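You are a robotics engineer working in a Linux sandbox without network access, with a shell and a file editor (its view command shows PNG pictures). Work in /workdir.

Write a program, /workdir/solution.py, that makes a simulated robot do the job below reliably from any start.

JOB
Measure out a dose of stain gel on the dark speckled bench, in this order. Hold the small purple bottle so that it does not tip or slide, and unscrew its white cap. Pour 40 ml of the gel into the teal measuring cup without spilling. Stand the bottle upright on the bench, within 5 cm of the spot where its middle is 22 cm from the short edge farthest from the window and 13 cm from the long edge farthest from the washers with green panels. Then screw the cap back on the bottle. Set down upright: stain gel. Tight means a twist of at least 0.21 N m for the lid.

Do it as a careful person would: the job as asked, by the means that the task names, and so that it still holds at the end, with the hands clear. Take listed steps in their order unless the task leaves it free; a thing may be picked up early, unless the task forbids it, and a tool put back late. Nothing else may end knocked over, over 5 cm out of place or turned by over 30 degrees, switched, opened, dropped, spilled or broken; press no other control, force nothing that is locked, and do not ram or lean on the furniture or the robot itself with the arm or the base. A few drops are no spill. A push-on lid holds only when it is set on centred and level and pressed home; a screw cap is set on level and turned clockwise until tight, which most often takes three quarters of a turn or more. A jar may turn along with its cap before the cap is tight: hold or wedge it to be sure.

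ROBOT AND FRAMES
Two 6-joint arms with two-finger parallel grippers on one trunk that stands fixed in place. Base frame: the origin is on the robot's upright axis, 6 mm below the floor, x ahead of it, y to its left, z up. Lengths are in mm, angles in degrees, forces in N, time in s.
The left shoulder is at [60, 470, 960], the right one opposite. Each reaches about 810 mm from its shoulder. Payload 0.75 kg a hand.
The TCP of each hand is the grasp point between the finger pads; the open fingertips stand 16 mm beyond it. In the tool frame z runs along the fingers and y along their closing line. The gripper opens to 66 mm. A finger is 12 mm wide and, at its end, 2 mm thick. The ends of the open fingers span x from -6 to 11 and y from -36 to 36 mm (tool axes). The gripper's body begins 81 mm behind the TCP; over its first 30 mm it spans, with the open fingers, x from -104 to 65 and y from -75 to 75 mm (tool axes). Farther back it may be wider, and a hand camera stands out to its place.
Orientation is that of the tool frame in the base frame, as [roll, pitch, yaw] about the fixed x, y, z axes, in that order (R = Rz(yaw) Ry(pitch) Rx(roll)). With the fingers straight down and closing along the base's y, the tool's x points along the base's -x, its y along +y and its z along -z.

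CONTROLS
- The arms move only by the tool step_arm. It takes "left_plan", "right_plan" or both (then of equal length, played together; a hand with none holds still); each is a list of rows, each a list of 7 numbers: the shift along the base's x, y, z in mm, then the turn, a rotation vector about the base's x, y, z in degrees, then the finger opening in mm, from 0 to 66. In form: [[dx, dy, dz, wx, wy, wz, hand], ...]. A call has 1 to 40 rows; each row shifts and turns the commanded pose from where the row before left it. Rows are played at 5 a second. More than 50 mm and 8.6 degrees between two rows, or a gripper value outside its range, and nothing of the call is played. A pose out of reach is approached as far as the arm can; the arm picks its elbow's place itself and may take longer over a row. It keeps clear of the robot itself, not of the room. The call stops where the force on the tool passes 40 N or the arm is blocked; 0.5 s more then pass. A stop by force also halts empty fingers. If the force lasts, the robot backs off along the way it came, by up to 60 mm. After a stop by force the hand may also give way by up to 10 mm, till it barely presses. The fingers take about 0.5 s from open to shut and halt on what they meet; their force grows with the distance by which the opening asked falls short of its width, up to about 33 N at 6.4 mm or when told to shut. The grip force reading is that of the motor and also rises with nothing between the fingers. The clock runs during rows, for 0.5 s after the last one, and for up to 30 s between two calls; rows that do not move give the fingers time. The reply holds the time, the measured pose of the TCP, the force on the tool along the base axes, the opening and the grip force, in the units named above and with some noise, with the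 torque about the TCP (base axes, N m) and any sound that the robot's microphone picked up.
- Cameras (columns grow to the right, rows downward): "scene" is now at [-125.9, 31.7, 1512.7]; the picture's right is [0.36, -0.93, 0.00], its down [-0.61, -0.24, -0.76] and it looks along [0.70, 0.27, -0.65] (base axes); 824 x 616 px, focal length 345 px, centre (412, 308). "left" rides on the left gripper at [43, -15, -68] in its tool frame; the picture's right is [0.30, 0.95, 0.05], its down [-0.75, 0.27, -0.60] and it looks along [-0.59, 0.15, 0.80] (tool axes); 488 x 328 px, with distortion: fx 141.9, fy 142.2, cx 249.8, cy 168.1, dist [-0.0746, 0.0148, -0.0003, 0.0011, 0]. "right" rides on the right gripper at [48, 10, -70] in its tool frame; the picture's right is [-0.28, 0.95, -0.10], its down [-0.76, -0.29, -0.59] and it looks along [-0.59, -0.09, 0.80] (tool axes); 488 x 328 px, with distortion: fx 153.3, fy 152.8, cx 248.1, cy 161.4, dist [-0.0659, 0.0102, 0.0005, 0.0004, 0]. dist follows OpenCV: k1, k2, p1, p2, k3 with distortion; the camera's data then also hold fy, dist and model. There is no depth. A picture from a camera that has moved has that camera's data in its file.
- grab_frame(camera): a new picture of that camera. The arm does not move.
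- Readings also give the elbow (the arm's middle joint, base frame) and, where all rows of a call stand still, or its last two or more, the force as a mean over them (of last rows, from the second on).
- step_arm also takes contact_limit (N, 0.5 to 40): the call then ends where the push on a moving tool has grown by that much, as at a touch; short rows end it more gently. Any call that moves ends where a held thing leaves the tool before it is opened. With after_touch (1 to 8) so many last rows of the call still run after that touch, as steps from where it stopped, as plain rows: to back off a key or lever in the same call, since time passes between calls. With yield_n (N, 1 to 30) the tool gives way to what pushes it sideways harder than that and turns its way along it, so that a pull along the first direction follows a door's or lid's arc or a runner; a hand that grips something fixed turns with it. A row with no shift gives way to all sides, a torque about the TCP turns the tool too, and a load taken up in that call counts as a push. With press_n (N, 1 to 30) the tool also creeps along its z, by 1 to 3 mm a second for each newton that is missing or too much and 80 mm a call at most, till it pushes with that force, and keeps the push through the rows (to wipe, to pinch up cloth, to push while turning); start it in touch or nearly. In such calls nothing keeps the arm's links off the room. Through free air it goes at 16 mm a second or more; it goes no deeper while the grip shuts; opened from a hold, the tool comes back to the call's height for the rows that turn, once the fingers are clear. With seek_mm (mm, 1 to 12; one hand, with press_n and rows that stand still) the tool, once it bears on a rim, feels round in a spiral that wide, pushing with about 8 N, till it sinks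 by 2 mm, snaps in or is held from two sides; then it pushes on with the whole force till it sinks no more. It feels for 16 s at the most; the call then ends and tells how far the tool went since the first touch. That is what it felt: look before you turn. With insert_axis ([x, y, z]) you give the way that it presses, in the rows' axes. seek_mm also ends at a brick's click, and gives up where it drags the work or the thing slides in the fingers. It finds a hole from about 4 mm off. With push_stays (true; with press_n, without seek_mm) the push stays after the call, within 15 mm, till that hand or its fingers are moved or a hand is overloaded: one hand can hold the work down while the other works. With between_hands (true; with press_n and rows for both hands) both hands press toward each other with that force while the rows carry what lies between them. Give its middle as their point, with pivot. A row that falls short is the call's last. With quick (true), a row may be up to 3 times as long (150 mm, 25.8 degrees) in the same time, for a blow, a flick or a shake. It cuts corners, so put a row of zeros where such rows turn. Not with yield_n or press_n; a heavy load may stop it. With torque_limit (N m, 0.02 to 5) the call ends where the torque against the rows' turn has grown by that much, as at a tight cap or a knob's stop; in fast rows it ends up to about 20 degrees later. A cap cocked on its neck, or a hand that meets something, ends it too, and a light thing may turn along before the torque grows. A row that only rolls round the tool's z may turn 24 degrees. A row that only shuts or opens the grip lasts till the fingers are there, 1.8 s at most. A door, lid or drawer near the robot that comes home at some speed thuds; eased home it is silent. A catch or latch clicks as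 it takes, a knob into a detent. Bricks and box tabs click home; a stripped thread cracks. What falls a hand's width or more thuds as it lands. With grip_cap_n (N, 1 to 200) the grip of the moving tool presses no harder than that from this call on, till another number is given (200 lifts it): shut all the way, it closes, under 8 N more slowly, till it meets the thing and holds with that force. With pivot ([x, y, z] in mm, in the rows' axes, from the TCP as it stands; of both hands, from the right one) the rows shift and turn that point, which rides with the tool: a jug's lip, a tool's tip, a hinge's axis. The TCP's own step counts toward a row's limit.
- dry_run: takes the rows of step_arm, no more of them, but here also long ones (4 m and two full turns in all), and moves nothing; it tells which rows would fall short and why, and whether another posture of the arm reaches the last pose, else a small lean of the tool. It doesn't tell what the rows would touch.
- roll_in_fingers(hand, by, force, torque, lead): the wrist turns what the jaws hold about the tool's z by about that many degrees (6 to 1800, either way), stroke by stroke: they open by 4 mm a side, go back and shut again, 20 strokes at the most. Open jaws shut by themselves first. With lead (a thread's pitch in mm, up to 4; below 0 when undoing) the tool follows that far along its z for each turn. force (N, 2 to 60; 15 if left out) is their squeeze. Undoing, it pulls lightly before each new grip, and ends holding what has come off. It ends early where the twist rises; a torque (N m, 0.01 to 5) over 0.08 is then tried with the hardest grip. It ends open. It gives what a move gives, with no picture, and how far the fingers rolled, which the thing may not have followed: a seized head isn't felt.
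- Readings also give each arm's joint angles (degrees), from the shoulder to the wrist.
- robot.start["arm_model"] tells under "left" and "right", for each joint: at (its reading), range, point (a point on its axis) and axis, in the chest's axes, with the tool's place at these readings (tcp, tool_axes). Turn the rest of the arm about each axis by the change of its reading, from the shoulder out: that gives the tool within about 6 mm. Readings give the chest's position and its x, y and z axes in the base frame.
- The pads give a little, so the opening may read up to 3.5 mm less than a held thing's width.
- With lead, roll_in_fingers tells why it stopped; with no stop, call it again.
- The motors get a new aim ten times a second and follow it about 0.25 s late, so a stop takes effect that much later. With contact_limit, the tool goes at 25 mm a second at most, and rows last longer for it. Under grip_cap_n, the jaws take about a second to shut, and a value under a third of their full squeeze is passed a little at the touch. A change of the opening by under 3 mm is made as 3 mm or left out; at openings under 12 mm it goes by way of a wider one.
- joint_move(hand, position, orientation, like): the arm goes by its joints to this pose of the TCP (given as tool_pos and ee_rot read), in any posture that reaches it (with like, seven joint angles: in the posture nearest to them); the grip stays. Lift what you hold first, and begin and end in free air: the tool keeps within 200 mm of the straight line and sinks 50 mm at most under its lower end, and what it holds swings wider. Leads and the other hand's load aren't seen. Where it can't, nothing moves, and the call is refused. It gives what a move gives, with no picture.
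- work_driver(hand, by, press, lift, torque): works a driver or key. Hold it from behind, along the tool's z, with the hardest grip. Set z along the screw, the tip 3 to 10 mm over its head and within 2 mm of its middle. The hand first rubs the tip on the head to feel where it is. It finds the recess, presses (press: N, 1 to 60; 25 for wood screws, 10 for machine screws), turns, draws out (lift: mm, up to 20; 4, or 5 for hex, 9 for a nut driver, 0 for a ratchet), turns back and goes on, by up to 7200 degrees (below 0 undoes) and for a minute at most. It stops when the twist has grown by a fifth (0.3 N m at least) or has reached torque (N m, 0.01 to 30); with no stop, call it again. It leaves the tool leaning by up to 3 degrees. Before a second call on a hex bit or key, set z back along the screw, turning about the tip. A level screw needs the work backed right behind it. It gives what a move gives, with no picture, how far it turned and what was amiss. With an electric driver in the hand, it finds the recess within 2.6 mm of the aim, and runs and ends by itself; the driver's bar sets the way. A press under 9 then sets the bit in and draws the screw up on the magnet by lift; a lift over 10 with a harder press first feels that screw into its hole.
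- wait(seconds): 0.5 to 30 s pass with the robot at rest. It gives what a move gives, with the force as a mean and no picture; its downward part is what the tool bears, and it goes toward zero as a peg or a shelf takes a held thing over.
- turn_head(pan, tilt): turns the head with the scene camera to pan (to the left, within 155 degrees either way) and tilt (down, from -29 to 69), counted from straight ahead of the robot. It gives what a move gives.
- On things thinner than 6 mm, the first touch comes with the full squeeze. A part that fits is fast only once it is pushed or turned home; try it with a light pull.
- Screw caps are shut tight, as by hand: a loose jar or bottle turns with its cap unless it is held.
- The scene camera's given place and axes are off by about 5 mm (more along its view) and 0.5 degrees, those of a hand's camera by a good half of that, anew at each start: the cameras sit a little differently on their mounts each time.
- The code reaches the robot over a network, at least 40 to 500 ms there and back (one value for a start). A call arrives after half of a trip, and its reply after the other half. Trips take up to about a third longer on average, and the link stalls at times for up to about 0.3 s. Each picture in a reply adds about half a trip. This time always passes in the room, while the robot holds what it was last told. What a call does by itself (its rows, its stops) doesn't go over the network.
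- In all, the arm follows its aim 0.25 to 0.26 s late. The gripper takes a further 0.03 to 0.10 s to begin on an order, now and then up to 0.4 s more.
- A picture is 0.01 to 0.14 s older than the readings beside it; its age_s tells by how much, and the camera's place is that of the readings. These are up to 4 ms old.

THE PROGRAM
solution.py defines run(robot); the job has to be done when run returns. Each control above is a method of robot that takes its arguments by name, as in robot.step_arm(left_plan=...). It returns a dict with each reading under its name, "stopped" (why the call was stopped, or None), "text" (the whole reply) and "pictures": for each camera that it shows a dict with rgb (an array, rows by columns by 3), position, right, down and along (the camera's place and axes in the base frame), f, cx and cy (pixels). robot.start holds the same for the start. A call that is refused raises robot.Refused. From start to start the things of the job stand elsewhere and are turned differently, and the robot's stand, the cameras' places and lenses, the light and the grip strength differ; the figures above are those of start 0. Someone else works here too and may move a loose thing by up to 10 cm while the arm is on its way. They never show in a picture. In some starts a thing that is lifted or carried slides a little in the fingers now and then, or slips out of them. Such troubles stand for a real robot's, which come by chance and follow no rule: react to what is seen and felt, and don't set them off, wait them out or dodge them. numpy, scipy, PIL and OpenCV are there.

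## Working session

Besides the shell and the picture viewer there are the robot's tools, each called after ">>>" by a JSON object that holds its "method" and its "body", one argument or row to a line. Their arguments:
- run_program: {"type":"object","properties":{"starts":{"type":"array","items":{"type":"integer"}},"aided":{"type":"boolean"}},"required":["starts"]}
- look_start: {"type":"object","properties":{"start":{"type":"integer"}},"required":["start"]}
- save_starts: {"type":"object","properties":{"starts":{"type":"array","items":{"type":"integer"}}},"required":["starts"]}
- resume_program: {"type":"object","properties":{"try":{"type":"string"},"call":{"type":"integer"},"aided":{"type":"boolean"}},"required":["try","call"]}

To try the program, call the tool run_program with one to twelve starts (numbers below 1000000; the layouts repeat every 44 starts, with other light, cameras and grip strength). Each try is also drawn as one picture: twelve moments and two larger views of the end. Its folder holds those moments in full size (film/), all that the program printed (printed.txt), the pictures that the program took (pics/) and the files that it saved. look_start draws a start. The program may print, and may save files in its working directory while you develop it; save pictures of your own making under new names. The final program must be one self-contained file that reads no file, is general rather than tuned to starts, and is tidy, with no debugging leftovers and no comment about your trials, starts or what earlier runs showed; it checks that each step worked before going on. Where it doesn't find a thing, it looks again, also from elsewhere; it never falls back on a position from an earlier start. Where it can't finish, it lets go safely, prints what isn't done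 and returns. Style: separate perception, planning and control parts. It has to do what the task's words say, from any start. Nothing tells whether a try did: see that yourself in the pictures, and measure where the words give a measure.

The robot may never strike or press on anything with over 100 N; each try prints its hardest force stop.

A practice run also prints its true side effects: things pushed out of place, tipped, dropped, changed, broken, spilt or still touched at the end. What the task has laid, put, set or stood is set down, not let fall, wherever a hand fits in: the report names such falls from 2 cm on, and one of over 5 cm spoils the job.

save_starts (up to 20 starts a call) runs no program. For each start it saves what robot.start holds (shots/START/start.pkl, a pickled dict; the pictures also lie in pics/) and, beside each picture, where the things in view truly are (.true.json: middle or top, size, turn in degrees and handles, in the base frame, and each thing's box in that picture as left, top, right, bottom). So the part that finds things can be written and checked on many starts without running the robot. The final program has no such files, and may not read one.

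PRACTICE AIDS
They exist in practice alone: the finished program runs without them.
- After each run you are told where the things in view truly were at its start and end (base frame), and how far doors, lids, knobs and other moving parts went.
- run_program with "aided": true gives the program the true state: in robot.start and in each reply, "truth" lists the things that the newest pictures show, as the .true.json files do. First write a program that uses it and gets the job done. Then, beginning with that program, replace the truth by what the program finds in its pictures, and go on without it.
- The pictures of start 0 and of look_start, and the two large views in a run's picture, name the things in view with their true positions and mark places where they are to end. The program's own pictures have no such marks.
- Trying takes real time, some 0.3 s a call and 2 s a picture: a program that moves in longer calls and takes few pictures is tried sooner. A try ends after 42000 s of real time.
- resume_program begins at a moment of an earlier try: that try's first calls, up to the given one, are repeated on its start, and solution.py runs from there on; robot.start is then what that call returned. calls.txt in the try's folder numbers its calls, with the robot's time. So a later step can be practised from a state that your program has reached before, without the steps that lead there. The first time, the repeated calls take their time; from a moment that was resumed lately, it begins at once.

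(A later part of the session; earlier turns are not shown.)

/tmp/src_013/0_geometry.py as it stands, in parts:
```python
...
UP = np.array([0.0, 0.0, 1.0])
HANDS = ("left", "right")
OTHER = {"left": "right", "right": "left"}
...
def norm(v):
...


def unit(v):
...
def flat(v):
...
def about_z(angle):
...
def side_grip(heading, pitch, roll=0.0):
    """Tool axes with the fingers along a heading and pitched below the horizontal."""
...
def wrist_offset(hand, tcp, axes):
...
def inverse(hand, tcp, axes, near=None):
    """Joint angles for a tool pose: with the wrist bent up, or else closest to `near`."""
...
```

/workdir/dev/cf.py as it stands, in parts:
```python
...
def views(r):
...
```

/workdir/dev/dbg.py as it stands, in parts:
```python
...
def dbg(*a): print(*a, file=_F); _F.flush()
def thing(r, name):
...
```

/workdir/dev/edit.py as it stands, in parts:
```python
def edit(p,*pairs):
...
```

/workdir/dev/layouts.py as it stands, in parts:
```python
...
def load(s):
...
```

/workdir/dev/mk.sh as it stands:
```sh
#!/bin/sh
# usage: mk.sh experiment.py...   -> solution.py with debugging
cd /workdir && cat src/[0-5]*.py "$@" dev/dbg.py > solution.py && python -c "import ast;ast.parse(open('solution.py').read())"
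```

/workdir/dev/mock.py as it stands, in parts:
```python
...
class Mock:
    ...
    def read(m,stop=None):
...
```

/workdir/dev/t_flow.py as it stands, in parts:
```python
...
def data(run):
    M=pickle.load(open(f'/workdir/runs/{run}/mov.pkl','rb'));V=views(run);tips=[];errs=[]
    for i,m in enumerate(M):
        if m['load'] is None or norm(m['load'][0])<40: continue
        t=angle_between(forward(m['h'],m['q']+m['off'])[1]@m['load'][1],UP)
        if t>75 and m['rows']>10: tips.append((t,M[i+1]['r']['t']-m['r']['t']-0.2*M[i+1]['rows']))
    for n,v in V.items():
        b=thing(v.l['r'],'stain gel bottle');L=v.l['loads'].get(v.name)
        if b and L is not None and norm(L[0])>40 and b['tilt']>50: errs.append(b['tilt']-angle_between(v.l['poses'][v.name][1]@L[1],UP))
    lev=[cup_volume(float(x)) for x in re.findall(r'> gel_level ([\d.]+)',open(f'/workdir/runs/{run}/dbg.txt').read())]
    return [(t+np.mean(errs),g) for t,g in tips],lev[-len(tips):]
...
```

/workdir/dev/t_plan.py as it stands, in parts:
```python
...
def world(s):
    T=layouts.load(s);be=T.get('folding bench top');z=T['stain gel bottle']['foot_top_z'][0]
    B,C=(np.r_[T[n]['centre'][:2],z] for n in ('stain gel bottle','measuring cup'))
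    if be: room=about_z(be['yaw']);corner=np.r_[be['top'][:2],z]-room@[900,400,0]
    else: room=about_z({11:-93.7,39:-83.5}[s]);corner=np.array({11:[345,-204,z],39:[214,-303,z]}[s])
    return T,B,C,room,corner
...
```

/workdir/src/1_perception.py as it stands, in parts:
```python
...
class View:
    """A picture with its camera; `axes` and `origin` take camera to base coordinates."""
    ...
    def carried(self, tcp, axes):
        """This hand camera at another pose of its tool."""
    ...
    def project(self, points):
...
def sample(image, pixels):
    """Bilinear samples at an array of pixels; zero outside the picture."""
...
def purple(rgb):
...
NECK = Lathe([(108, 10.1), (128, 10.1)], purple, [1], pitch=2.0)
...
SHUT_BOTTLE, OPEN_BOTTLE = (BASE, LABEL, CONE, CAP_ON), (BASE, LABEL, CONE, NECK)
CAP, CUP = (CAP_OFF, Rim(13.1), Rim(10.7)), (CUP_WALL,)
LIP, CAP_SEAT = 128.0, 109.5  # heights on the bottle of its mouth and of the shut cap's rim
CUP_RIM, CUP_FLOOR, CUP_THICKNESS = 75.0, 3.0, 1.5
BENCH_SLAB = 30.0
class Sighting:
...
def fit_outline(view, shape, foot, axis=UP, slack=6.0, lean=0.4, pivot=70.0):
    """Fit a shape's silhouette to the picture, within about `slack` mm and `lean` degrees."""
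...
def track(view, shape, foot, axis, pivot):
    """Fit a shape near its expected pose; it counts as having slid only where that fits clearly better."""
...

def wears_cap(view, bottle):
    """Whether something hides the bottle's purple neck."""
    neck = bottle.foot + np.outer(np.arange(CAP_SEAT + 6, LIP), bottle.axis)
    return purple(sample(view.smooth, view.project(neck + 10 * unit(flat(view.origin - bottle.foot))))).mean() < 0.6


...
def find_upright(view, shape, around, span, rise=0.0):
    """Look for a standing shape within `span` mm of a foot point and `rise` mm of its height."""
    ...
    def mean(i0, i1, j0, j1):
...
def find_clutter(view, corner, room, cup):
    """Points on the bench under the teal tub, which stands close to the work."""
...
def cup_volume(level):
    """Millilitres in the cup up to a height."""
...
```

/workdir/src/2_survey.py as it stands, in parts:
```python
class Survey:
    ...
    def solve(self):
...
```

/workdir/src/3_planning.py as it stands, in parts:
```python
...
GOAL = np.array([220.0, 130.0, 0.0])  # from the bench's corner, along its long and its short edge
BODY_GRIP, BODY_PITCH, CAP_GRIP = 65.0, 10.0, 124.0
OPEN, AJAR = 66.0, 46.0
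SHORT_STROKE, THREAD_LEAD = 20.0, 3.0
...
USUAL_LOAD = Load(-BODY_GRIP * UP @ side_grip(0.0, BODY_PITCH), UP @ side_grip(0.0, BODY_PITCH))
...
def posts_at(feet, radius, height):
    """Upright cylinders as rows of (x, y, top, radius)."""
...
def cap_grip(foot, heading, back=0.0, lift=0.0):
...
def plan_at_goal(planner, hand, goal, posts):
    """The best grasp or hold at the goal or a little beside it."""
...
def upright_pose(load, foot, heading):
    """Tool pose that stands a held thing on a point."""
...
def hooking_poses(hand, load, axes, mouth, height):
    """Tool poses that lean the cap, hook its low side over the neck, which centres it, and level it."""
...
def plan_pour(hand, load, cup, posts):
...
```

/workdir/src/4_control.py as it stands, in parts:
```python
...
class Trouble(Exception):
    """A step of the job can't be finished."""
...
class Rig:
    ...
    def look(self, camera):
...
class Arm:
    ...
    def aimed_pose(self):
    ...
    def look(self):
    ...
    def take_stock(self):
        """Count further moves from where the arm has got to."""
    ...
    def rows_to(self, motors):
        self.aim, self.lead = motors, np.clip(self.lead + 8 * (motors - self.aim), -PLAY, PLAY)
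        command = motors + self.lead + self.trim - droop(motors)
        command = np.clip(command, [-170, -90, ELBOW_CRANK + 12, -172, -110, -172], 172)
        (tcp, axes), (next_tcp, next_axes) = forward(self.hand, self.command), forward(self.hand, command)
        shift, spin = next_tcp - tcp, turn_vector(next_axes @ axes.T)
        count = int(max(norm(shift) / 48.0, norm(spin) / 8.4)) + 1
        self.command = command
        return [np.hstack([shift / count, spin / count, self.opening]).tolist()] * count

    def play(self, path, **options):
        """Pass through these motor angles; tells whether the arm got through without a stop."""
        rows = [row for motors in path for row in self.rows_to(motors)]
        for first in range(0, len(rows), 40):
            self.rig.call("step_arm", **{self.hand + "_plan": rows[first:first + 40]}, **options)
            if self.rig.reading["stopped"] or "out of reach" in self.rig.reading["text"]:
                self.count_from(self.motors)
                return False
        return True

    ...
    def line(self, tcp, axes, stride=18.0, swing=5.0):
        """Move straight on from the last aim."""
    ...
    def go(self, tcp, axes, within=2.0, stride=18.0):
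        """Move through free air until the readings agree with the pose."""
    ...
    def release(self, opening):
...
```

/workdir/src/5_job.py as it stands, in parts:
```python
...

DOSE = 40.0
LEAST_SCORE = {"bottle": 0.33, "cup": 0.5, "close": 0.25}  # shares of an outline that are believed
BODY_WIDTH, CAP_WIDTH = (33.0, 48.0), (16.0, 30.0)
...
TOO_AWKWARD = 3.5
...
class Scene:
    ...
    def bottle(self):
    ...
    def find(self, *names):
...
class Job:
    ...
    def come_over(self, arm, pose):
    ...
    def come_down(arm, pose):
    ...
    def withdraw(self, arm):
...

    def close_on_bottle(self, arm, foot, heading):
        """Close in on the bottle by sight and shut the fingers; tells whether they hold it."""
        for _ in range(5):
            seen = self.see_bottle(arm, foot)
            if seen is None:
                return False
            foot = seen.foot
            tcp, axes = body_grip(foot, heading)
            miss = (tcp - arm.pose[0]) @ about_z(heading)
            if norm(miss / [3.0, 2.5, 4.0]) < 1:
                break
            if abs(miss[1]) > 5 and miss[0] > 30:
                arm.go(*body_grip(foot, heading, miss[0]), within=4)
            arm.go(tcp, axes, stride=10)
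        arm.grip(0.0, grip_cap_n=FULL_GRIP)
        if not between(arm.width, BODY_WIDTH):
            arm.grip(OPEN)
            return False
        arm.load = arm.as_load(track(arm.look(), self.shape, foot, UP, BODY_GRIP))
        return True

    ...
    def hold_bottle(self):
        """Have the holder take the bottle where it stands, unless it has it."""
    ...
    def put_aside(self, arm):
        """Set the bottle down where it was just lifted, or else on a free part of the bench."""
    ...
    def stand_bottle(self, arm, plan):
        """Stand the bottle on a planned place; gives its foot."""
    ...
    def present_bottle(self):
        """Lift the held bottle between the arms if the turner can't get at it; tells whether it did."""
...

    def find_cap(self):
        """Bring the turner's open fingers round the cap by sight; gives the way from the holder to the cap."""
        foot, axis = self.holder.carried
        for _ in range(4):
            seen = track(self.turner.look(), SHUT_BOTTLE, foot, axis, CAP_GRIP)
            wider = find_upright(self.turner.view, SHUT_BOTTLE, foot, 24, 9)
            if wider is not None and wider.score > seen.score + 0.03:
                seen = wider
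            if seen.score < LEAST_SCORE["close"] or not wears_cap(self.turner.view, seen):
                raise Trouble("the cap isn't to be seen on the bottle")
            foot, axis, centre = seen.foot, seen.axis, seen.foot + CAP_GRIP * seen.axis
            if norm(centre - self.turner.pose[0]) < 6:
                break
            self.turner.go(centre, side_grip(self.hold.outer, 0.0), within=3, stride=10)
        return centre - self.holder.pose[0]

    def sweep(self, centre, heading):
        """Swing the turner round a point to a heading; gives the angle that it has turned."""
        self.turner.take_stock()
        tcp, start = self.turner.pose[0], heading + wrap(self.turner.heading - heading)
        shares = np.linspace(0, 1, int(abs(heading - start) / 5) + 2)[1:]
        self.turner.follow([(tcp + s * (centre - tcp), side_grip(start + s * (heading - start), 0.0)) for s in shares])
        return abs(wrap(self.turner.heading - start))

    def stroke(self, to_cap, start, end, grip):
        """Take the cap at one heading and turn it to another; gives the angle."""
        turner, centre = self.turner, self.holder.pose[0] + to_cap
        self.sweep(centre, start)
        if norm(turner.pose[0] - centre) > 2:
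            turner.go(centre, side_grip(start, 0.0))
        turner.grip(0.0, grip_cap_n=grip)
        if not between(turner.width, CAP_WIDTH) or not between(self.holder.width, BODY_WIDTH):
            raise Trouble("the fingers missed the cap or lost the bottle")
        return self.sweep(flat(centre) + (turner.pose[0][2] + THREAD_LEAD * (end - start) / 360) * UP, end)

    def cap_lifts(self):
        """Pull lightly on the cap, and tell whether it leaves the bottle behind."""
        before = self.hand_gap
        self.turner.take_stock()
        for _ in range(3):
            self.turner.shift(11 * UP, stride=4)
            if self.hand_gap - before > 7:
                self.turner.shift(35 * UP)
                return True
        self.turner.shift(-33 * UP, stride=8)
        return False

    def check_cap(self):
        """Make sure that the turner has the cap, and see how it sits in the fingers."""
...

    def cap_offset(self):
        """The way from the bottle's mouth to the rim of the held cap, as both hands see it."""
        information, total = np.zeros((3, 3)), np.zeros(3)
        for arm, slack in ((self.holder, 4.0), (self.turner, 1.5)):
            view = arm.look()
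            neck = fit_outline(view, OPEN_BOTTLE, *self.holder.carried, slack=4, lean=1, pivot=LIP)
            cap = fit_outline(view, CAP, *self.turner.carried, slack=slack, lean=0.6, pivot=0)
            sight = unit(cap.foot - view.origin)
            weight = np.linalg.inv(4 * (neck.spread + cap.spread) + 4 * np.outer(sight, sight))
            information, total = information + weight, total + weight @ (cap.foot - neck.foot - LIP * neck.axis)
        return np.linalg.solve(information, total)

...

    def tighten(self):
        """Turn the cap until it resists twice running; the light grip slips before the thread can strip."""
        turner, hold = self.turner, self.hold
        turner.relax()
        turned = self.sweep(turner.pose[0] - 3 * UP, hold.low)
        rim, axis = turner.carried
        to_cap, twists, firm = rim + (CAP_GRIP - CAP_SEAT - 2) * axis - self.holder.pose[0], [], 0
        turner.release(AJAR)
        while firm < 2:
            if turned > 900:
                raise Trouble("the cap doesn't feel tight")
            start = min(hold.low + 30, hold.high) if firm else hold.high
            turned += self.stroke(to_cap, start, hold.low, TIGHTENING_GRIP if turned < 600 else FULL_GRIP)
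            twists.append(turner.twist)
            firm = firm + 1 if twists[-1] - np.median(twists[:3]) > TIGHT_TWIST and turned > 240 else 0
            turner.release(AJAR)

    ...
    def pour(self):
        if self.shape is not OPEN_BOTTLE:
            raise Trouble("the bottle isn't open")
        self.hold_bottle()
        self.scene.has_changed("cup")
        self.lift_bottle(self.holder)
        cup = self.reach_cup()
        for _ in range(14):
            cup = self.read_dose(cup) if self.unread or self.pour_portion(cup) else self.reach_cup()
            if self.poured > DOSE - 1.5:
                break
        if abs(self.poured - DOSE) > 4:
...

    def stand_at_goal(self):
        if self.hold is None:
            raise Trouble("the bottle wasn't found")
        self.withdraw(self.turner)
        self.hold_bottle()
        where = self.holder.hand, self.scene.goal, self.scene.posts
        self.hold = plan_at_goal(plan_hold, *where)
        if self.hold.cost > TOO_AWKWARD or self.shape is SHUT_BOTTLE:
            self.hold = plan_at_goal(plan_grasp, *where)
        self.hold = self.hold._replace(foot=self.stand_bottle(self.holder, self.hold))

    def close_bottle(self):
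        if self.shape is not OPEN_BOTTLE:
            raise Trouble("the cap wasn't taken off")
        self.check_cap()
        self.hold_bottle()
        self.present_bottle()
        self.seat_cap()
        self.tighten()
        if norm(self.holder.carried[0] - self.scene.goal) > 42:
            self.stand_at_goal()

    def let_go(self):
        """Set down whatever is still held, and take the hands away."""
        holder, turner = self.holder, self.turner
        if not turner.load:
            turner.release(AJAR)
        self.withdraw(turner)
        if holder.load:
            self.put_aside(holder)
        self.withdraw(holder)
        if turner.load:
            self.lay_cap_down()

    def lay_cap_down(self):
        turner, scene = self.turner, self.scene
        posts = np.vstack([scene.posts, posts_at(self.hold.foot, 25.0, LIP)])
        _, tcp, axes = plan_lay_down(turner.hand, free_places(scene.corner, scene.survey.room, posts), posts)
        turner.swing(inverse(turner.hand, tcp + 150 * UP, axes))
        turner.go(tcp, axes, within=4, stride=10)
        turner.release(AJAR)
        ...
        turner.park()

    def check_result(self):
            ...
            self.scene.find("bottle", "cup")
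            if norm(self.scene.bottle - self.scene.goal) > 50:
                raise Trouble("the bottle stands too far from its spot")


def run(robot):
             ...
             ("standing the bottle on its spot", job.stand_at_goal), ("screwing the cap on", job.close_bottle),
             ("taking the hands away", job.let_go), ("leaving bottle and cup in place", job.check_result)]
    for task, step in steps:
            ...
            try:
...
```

```bash
cd /workdir/dev; grep -E "#(264|266) " ../runs/018_start42/dbg.txt | sed 's/.*q=//'; python - <<'E'
import pickle
r=pickle.load(open('/workdir/shots/42/start.pkl','rb'));a=r['arm_model']['left'];print({k:([j['range'] for j in v] if isinstance(v,list) and isinstance(v[0],dict) else v if k=='range' else '') for k,v in a.items()})
E
cat > t_goal.py <<'E'
import os;os.environ['OMP_NUM_THREADS']=os.environ['OPENBLAS_NUM_THREADS']='1'
from t_plan import *
for s in range(int(sys.argv[1]),44,2):
    T,B,C,room,corner=world(s);st=pickle.load(open(f'/workdir/shots/{s}/start.pkl','rb'));v=View('scene',st['pictures']['scene'],st)
    posts=np.vstack([posts_at(C,33,75),posts_at(find_clutter(v,corner,room,C),11,48)]);G=corner+room@GOAL;o=[]
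    for h in HANDS:
        p=plan_pour(h,USUAL_LOAD,C,posts)
        if p.cost>3: continue
        g=plan_at_goal(plan_hold,h,G,posts);t=OTHER[h];hs=np.arange(g.low,g.high+1,2.5)
        o.append((2*p.cost+min(g.cost,3.5),g.cost,f"{s}{h[0]} c{min(g.cost,99):.1f} d{norm(g.foot-G):.0f} sw{g.high-g.low:.0f} span{max(norm(wrist_offset(t,*cap_grip(g.foot,x))) for x in hs):.0f} bend{max(inverse(t,*cap_grip(g.foot,x))[4] for x in hs):.0f};"))
    if min(o)[1]>.25: print(min(o)[2],end=' ',flush=True)
E
python t_goal.py 0 & python t_goal.py 1; wait
```

```text
[-54.  62.  38.  21.  -6. -26.]  ['left hand out of reach, approached as far as the arm can: row 4 (row 4: the arm is stretched; short by 4.0 mm and 1.0 degrees)']
[-59.  64.  30. -75. -19.  70.]  
{'at': '', 'range': [[-175.0, 175.0], [-104.0, 70.0], [0.0, 0.0], [2.0, 178.0], [-175.0, 175.0], [-105.0, 126.0], [-175.0, 175.0]], 'point': '', 'axis': '', 'slides': '', 'tcp': '', 'tool_axes': ''}
11r c99.0 d32 sw30 span765 bend-3; 13r c2.2 d32 sw20 span580 bend-36; 20r c0.4 d32 sw30 span549 bend-44; 23r c20.2 d32 sw20 span641 bend-8; 28r c0.5 d16 sw35 span575 bend-19; 30r c0.7 d16 sw30 span576 bend-17; 29r c0.3 d0 sw35 span562 bend-21; 33r c0.4 d16 sw30 span556 bend-24; 35l c0.6 d16 sw25 span555 bend-36; 39r c99.0 d32 sw25 span803 bend-3; 41r c99.0 d32 sw35 span732 bend-3; 42r c1.4 d32 sw25 span592 bend-12; 
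```

```bash
cd /workdir/dev; cat ../runs/*/dbg.txt ../runs/*/printed.txt | grep -o "out of reach, appr.*" | sed 's/[0-9.]\+/N/g' | cut -c1-200 | sort | uniq -c | sort -rn | head -4; python - <<'E'
from edit import edit
p='/workdir/src/5_job.py';s=open(p).read()
def swap(a,b,new):
    global s
    i=s.index(a);j=s.index(b,i);s=s[:i]+new+s[j:]
swap('    def find_cap','    def sweep','''    def see_held_bottle(self, skew):
        """How far from the holder's reckoning the turner's camera shows the bottle's top, given a guess."""
        view, (foot, axis) = self.turner.look(), self.holder.carried
        seen = track(view, self.shape, foot + skew, axis, CAP_GRIP)
        wider = find_upright(view, self.shape, foot + skew, 36, 12)
        if wider is not None and wider.score > seen.score + 0.03:
            seen = wider
        if seen.score < LEAST_SCORE["close"]:
            raise Trouble("the held bottle isn't to be seen from the other hand")
        return seen.foot - foot + CAP_GRIP * (seen.axis - axis)

    def find_cap(self):
        """Bring the turner's open fingers round the cap by sight; gives the way from the holder to the cap."""
        skew = np.zeros(3)
        for _ in range(4):
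            skew = self.see_held_bottle(skew)
            foot, axis = self.holder.carried
            if not wears_cap(self.turner.view, foot + skew, axis):
                raise Trouble("the cap isn't on the bottle")
            centre = foot + skew + CAP_GRIP * axis
            if norm(centre - self.turner.pose[0]) < 6:
                break
            self.turner.go(centre, side_grip(self.hold.outer, 0.0), within=3, stride=10)
        return centre - self.holder.pose[0]

''')
swap('    def cap_offset','    def tighten','''    def cap_offset(self, skew):
        """The way from the bottle's mouth to the rim of the held cap, as both hands see it."""
        (foot, axis), (rim, cap_axis) = self.holder.carried, self.turner.carried
        information, total = np.zeros((3, 3)), np.zeros(3)
        for arm, shift, slack in ((self.holder, 0.0, 4.0), (self.turner, skew, 1.5)):
            view = arm.look()
            neck = fit_outline(view, OPEN_BOTTLE, foot + shift, axis, slack=4, lean=1, pivot=LIP)
            cap = fit_outline(view, CAP, rim + shift - skew, cap_axis, slack=slack, lean=0.6, pivot=0)
            sight = unit(cap.foot - view.origin)
            weight = np.linalg.inv(4 * (neck.spread + cap.spread) + 4 * np.outer(sight, sight))
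            information, total = information + weight, total + weight @ (cap.foot - neck.foot - LIP * neck.axis)
        return np.linalg.solve(information, total)

    def centre_cap(self, heading, skew):
        """Bring the cap over the neck by sight; gives what is left of its offset, and the level tool axes."""
        turner = self.turner
        foot, axis = self.holder.carried
        tcp, axes = upright_pose(turner.load, foot + skew + (LIP + 20) * axis, heading)
        turner.go(tcp, axes, within=4, stride=8)
        offset = self.cap_offset(skew)
        for _ in range(6):
            if norm((offset - 11 * UP) @ about_z(heading) / [1.3, 2.5, 10.0]) < 1:
                break
            turner.take_stock()
            turner.line(turner.pose[0] - offset + 11 * UP, axes, stride=4)
            offset = self.cap_offset(skew)
        return offset, axes

    def seat_cap(self):
        """Set the cap on the neck, and make sure that it has sunk to the thread and hides it."""
        holder, turner = self.holder, self.turner
        heading = min(self.hold.outer + SHORT_STROKE, self.hold.high)
        ready = cap_grip(holder.carried[0], heading, 50, 45)
        self.come_over(turner, ready)
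        self.come_down(turner, ready)
        for _ in range(6):
            self.check_cap()
            skew = self.see_held_bottle(np.zeros(3))
            offset, axes = self.centre_cap(heading, skew)
            mouth, touching = turner.aimed_pose[0] + axes @ turner.load.foot - offset, self.hand_gap - offset[2]
            for pose in hooking_poses(turner.hand, turner.load, axes, mouth, offset[2]):
                turner.line(*pose, stride=1.5, swing=2)
            foot, axis = holder.carried
            if (self.hand_gap < touching - 9 and wears_cap(holder.look(), foot, axis)
                    and wears_cap(turner.look(), foot + skew, axis)):
                self.scene.shapes["bottle"] = SHUT_BOTTLE
                return
            turner.shift(55 * UP)
            turner.go(*ready, within=6)
        raise Trouble("the cap doesn't go onto the neck")

''')
swap('    def stand_at_goal','    def lay_cap_down','''    def stand_at_goal(self):
        if self.hold is None:
            raise Trouble("the bottle wasn't found")
        self.retire_turner()
        self.hold_bottle()
        where = self.holder.hand, self.scene.goal, self.scene.posts
        plan = plan_at_goal(plan_hold, *where)
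        if plan.cost > TOO_AWKWARD or self.shape is SHUT_BOTTLE:
            plan = plan_at_goal(plan_grasp, *where)
        self.hold = plan._replace(foot=self.stand_bottle(self.holder, plan))

    def close_bottle(self):
        if self.shape is not OPEN_BOTTLE:
            raise Trouble("the cap wasn't taken off")
        self.check_cap()
        self.hold_bottle()
        self.present_bottle()
        self.seat_cap()
        self.tighten()

    def return_bottle(self):
        """Bring the bottle back to its spot if it had to be lifted to be closed."""
        if self.hold is not None and norm(self.hold.foot - self.scene.goal) > SPOT_RADIUS - 5:
            self.stand_at_goal()

    def let_go(self):
        """Set down whatever is still held, and take the hands away."""
        self.retire_turner()
        if self.holder.load:
            self.put_aside(self.holder)
        self.withdraw(self.holder)
        if self.turner.load:
            self.lay_cap_down()

    def retire_turner(self):
        if not self.turner.load and self.turner.opening < AJAR:
            self.turner.release(AJAR)
        self.withdraw(self.turner)

''')
open(p,'w').write(s)
edit('src/5_job.py','DOSE = 40.0\n','DOSE, SPOT_RADIUS = 40.0, 50.0\n','self.scene.goal) > 50:','self.scene.goal) > SPOT_RADIUS:',
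'''             ("taking the hands away", job.let_go), ("leaving''','''             ("bringing the bottle back to its spot", job.return_bottle), ("taking the hands away", job.let_go),
             ("leaving''','''> 2:
            turner.go(centre, side_grip(start, 0.0))''','''> 3:
            turner.go(centre, side_grip(start, 0.0), within=3)''','self.poured > DOSE - 1.5','self.poured > DOSE - 1.7')
edit('src/1_perception.py','''def wears_cap(view, bottle):''','def wears_cap(view, foot, axis):','''    neck = bottle.foot + np.outer(np.arange(CAP_SEAT + 6, LIP), bottle.axis)
    return purple(sample(view.smooth, view.project(neck + 10 * unit(flat(view.origin - bottle.foot))))).mean() < 0.6''',
'''    neck = foot + np.outer(np.arange(LIP - 8, LIP), axis) + NECK.radii[0] * unit(flat(view.origin - foot))
    return purple(sample(view.smooth, view.project(neck))).mean() < 0.6''','75.0, 3.0, 1.5','75.0, 3.3, 1.5')
edit('src/4_control.py','''norm(spin) / 8.4)) + 1''','''norm(spin) / 8.4, np.abs(command - self.command).max() / 14.0)) + 1''',
'''self.rig.reading["stopped"] or "out of reach" in self.rig.reading["text"]:''','''self.rig.reading["stopped"]:''')
E
grep -h -B0 -A2 "out of reach" ../runs/01[34]*/dbg.txt | sed -e 's/ er=.*q=/ q=/' | cut -c1-230 | head -9; (python mock.py 42 11 & python mock.py 35 23; wait) 2>&1 | cut -c1-200
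```

```text
      3 out of reach, approached as far as the arm can: row N (row N: joint N at its end (N is at the shoulder); short by N mm and N degrees)']
      2 out of reach, approached as far as the arm can: row N (row N: the arm is stretched; short by N mm and N degrees)']
35 t442 n267 p65 ml41.5 sp0 goal19 ang0 {'missneck': (-4, 192), 'bottler': (-1, 193)} moved The cup holds about 42 ml. 29s
42 t462 n296 p81 ml40.4 sp0 goal23 ang0 {'missneck': (-4, 225), 'bottlel': (-1, 226)} moved The cup holds about 41 ml. 36s
23 t482 n299 p72 ml39.7 sp0 goal19 ang0 {'missneck': (-4, 228), 'bottlel': (-1, 229)} The cup holds about 39 ml. 32s
11 t468 n275 p76 ml42.0 sp0 goal26 ang0 {'missneck': (-3, 204), 'bottlel': (0, 207)} moved The cup holds about 42 ml. 34s
```

```bash
cd /workdir && sh dev/mk.sh && cat > dev/sum.py <<'E'
from cf import *
import re
from t_plan import world
for p in sorted(glob.glob(f'/workdir/runs/{sys.argv[1]}_*')):
    run=p.split('/')[-1];s=int(run.split('start')[1]);T=open(p+'/dbg.txt').read();V=views(run);o=[]
    tw=re.findall(r'M=\[[^\]]*, ([-\d.]+)\].*\n> stroke ([\d.]+)',T[T.find('> seat_cap'):]) if '> seat_cap' in T else []
    ls=[v.l['r'] for v in V.values()];b=[thing(r,'stain gel bottle') for r in ls];b=[x for x in b if x];c=[x for x in (thing(r,'measuring cup') for r in ls) if x];be=[x for x in (thing(r,'folding bench top') for r in ls) if x];lid=[x for x in (thing(r,'lid') for r in ls) if x]
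    if b and be:
        room=about_z(be[-1]['yaw']);G=np.r_[be[-1]['top'][:2],0]+room@(GOAL-[900,400,0]);o.append(f"goal{norm(flat(b[-1]['centre']-G)):.0f} cup{norm(np.subtract(c[0]['centre'],c[-1]['centre'])):.0f} lid{norm(np.subtract(lid[-1]['centre'],b[-1]['centre'])):.0f}")
    cnt=lambda k:T.count('> '+k+' ')
    print(s,*o,'grasp',cnt('close_on_bottle'),'aside',cnt('put_aside'),'aloft',T.count('present_bottle True'),'pulls',cnt('cap_lifts'),'seat',cnt('centre_cap'),cnt('cap_offset'),'ml',*[f'{cup_volume(float(x)):.0f}' for x in re.findall(r'> gel_level ([\d.]+)',T)],'tw',*[f'{float(x[0])*100:.0f}' for x in tw[:1]+tw[-3:]],f'{sum(float(x[1]) for x in tw):.0f}deg')
E
cd dev; python sum.py 018
```

```text
11 goal149 cup0 lid333 grasp 2 aside 1 aloft 2 pulls 1 seat 1 4 ml 0 0 21 30 33 34 38 38 tw 0deg
16 goal8 cup0 lid57 grasp 4 aside 1 aloft 0 pulls 2 seat 1 2 ml 0 9 27 38 tw 19 34 41 43 330deg
20 goal37 cup0 lid57 grasp 3 aside 1 aloft 0 pulls 1 seat 1 2 ml 0 0 24 32 38 tw 43 47 81 71 277deg
30 goal20 cup0 lid56 grasp 3 aside 1 aloft 0 pulls 2 seat 1 2 ml 0 12 27 36 37 37 37 39 tw 31 38 65 76 271deg
34 goal4 cup0 lid57 grasp 6 aside 2 aloft 0 pulls 2 seat 1 2 ml 0 11 26 38 tw 25 23 55 56 250deg
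39 goal2 cup0 lid57 grasp 2 aside 0 aloft 2 pulls 2 seat 1 2 ml 0 13 34 36 38 39 tw 36 35 68 74 292deg
4 goal3 cup0 lid57 grasp 3 aside 1 aloft 0 pulls 2 seat 1 2 ml 0 17 35 41 tw 33 31 72 72 250deg
42 goal23 cup0 lid59 grasp 4 aside 1 aloft 0 pulls 1 seat 1 2 ml 0 0 20 34 36 41 tw 40 40 28deg
```

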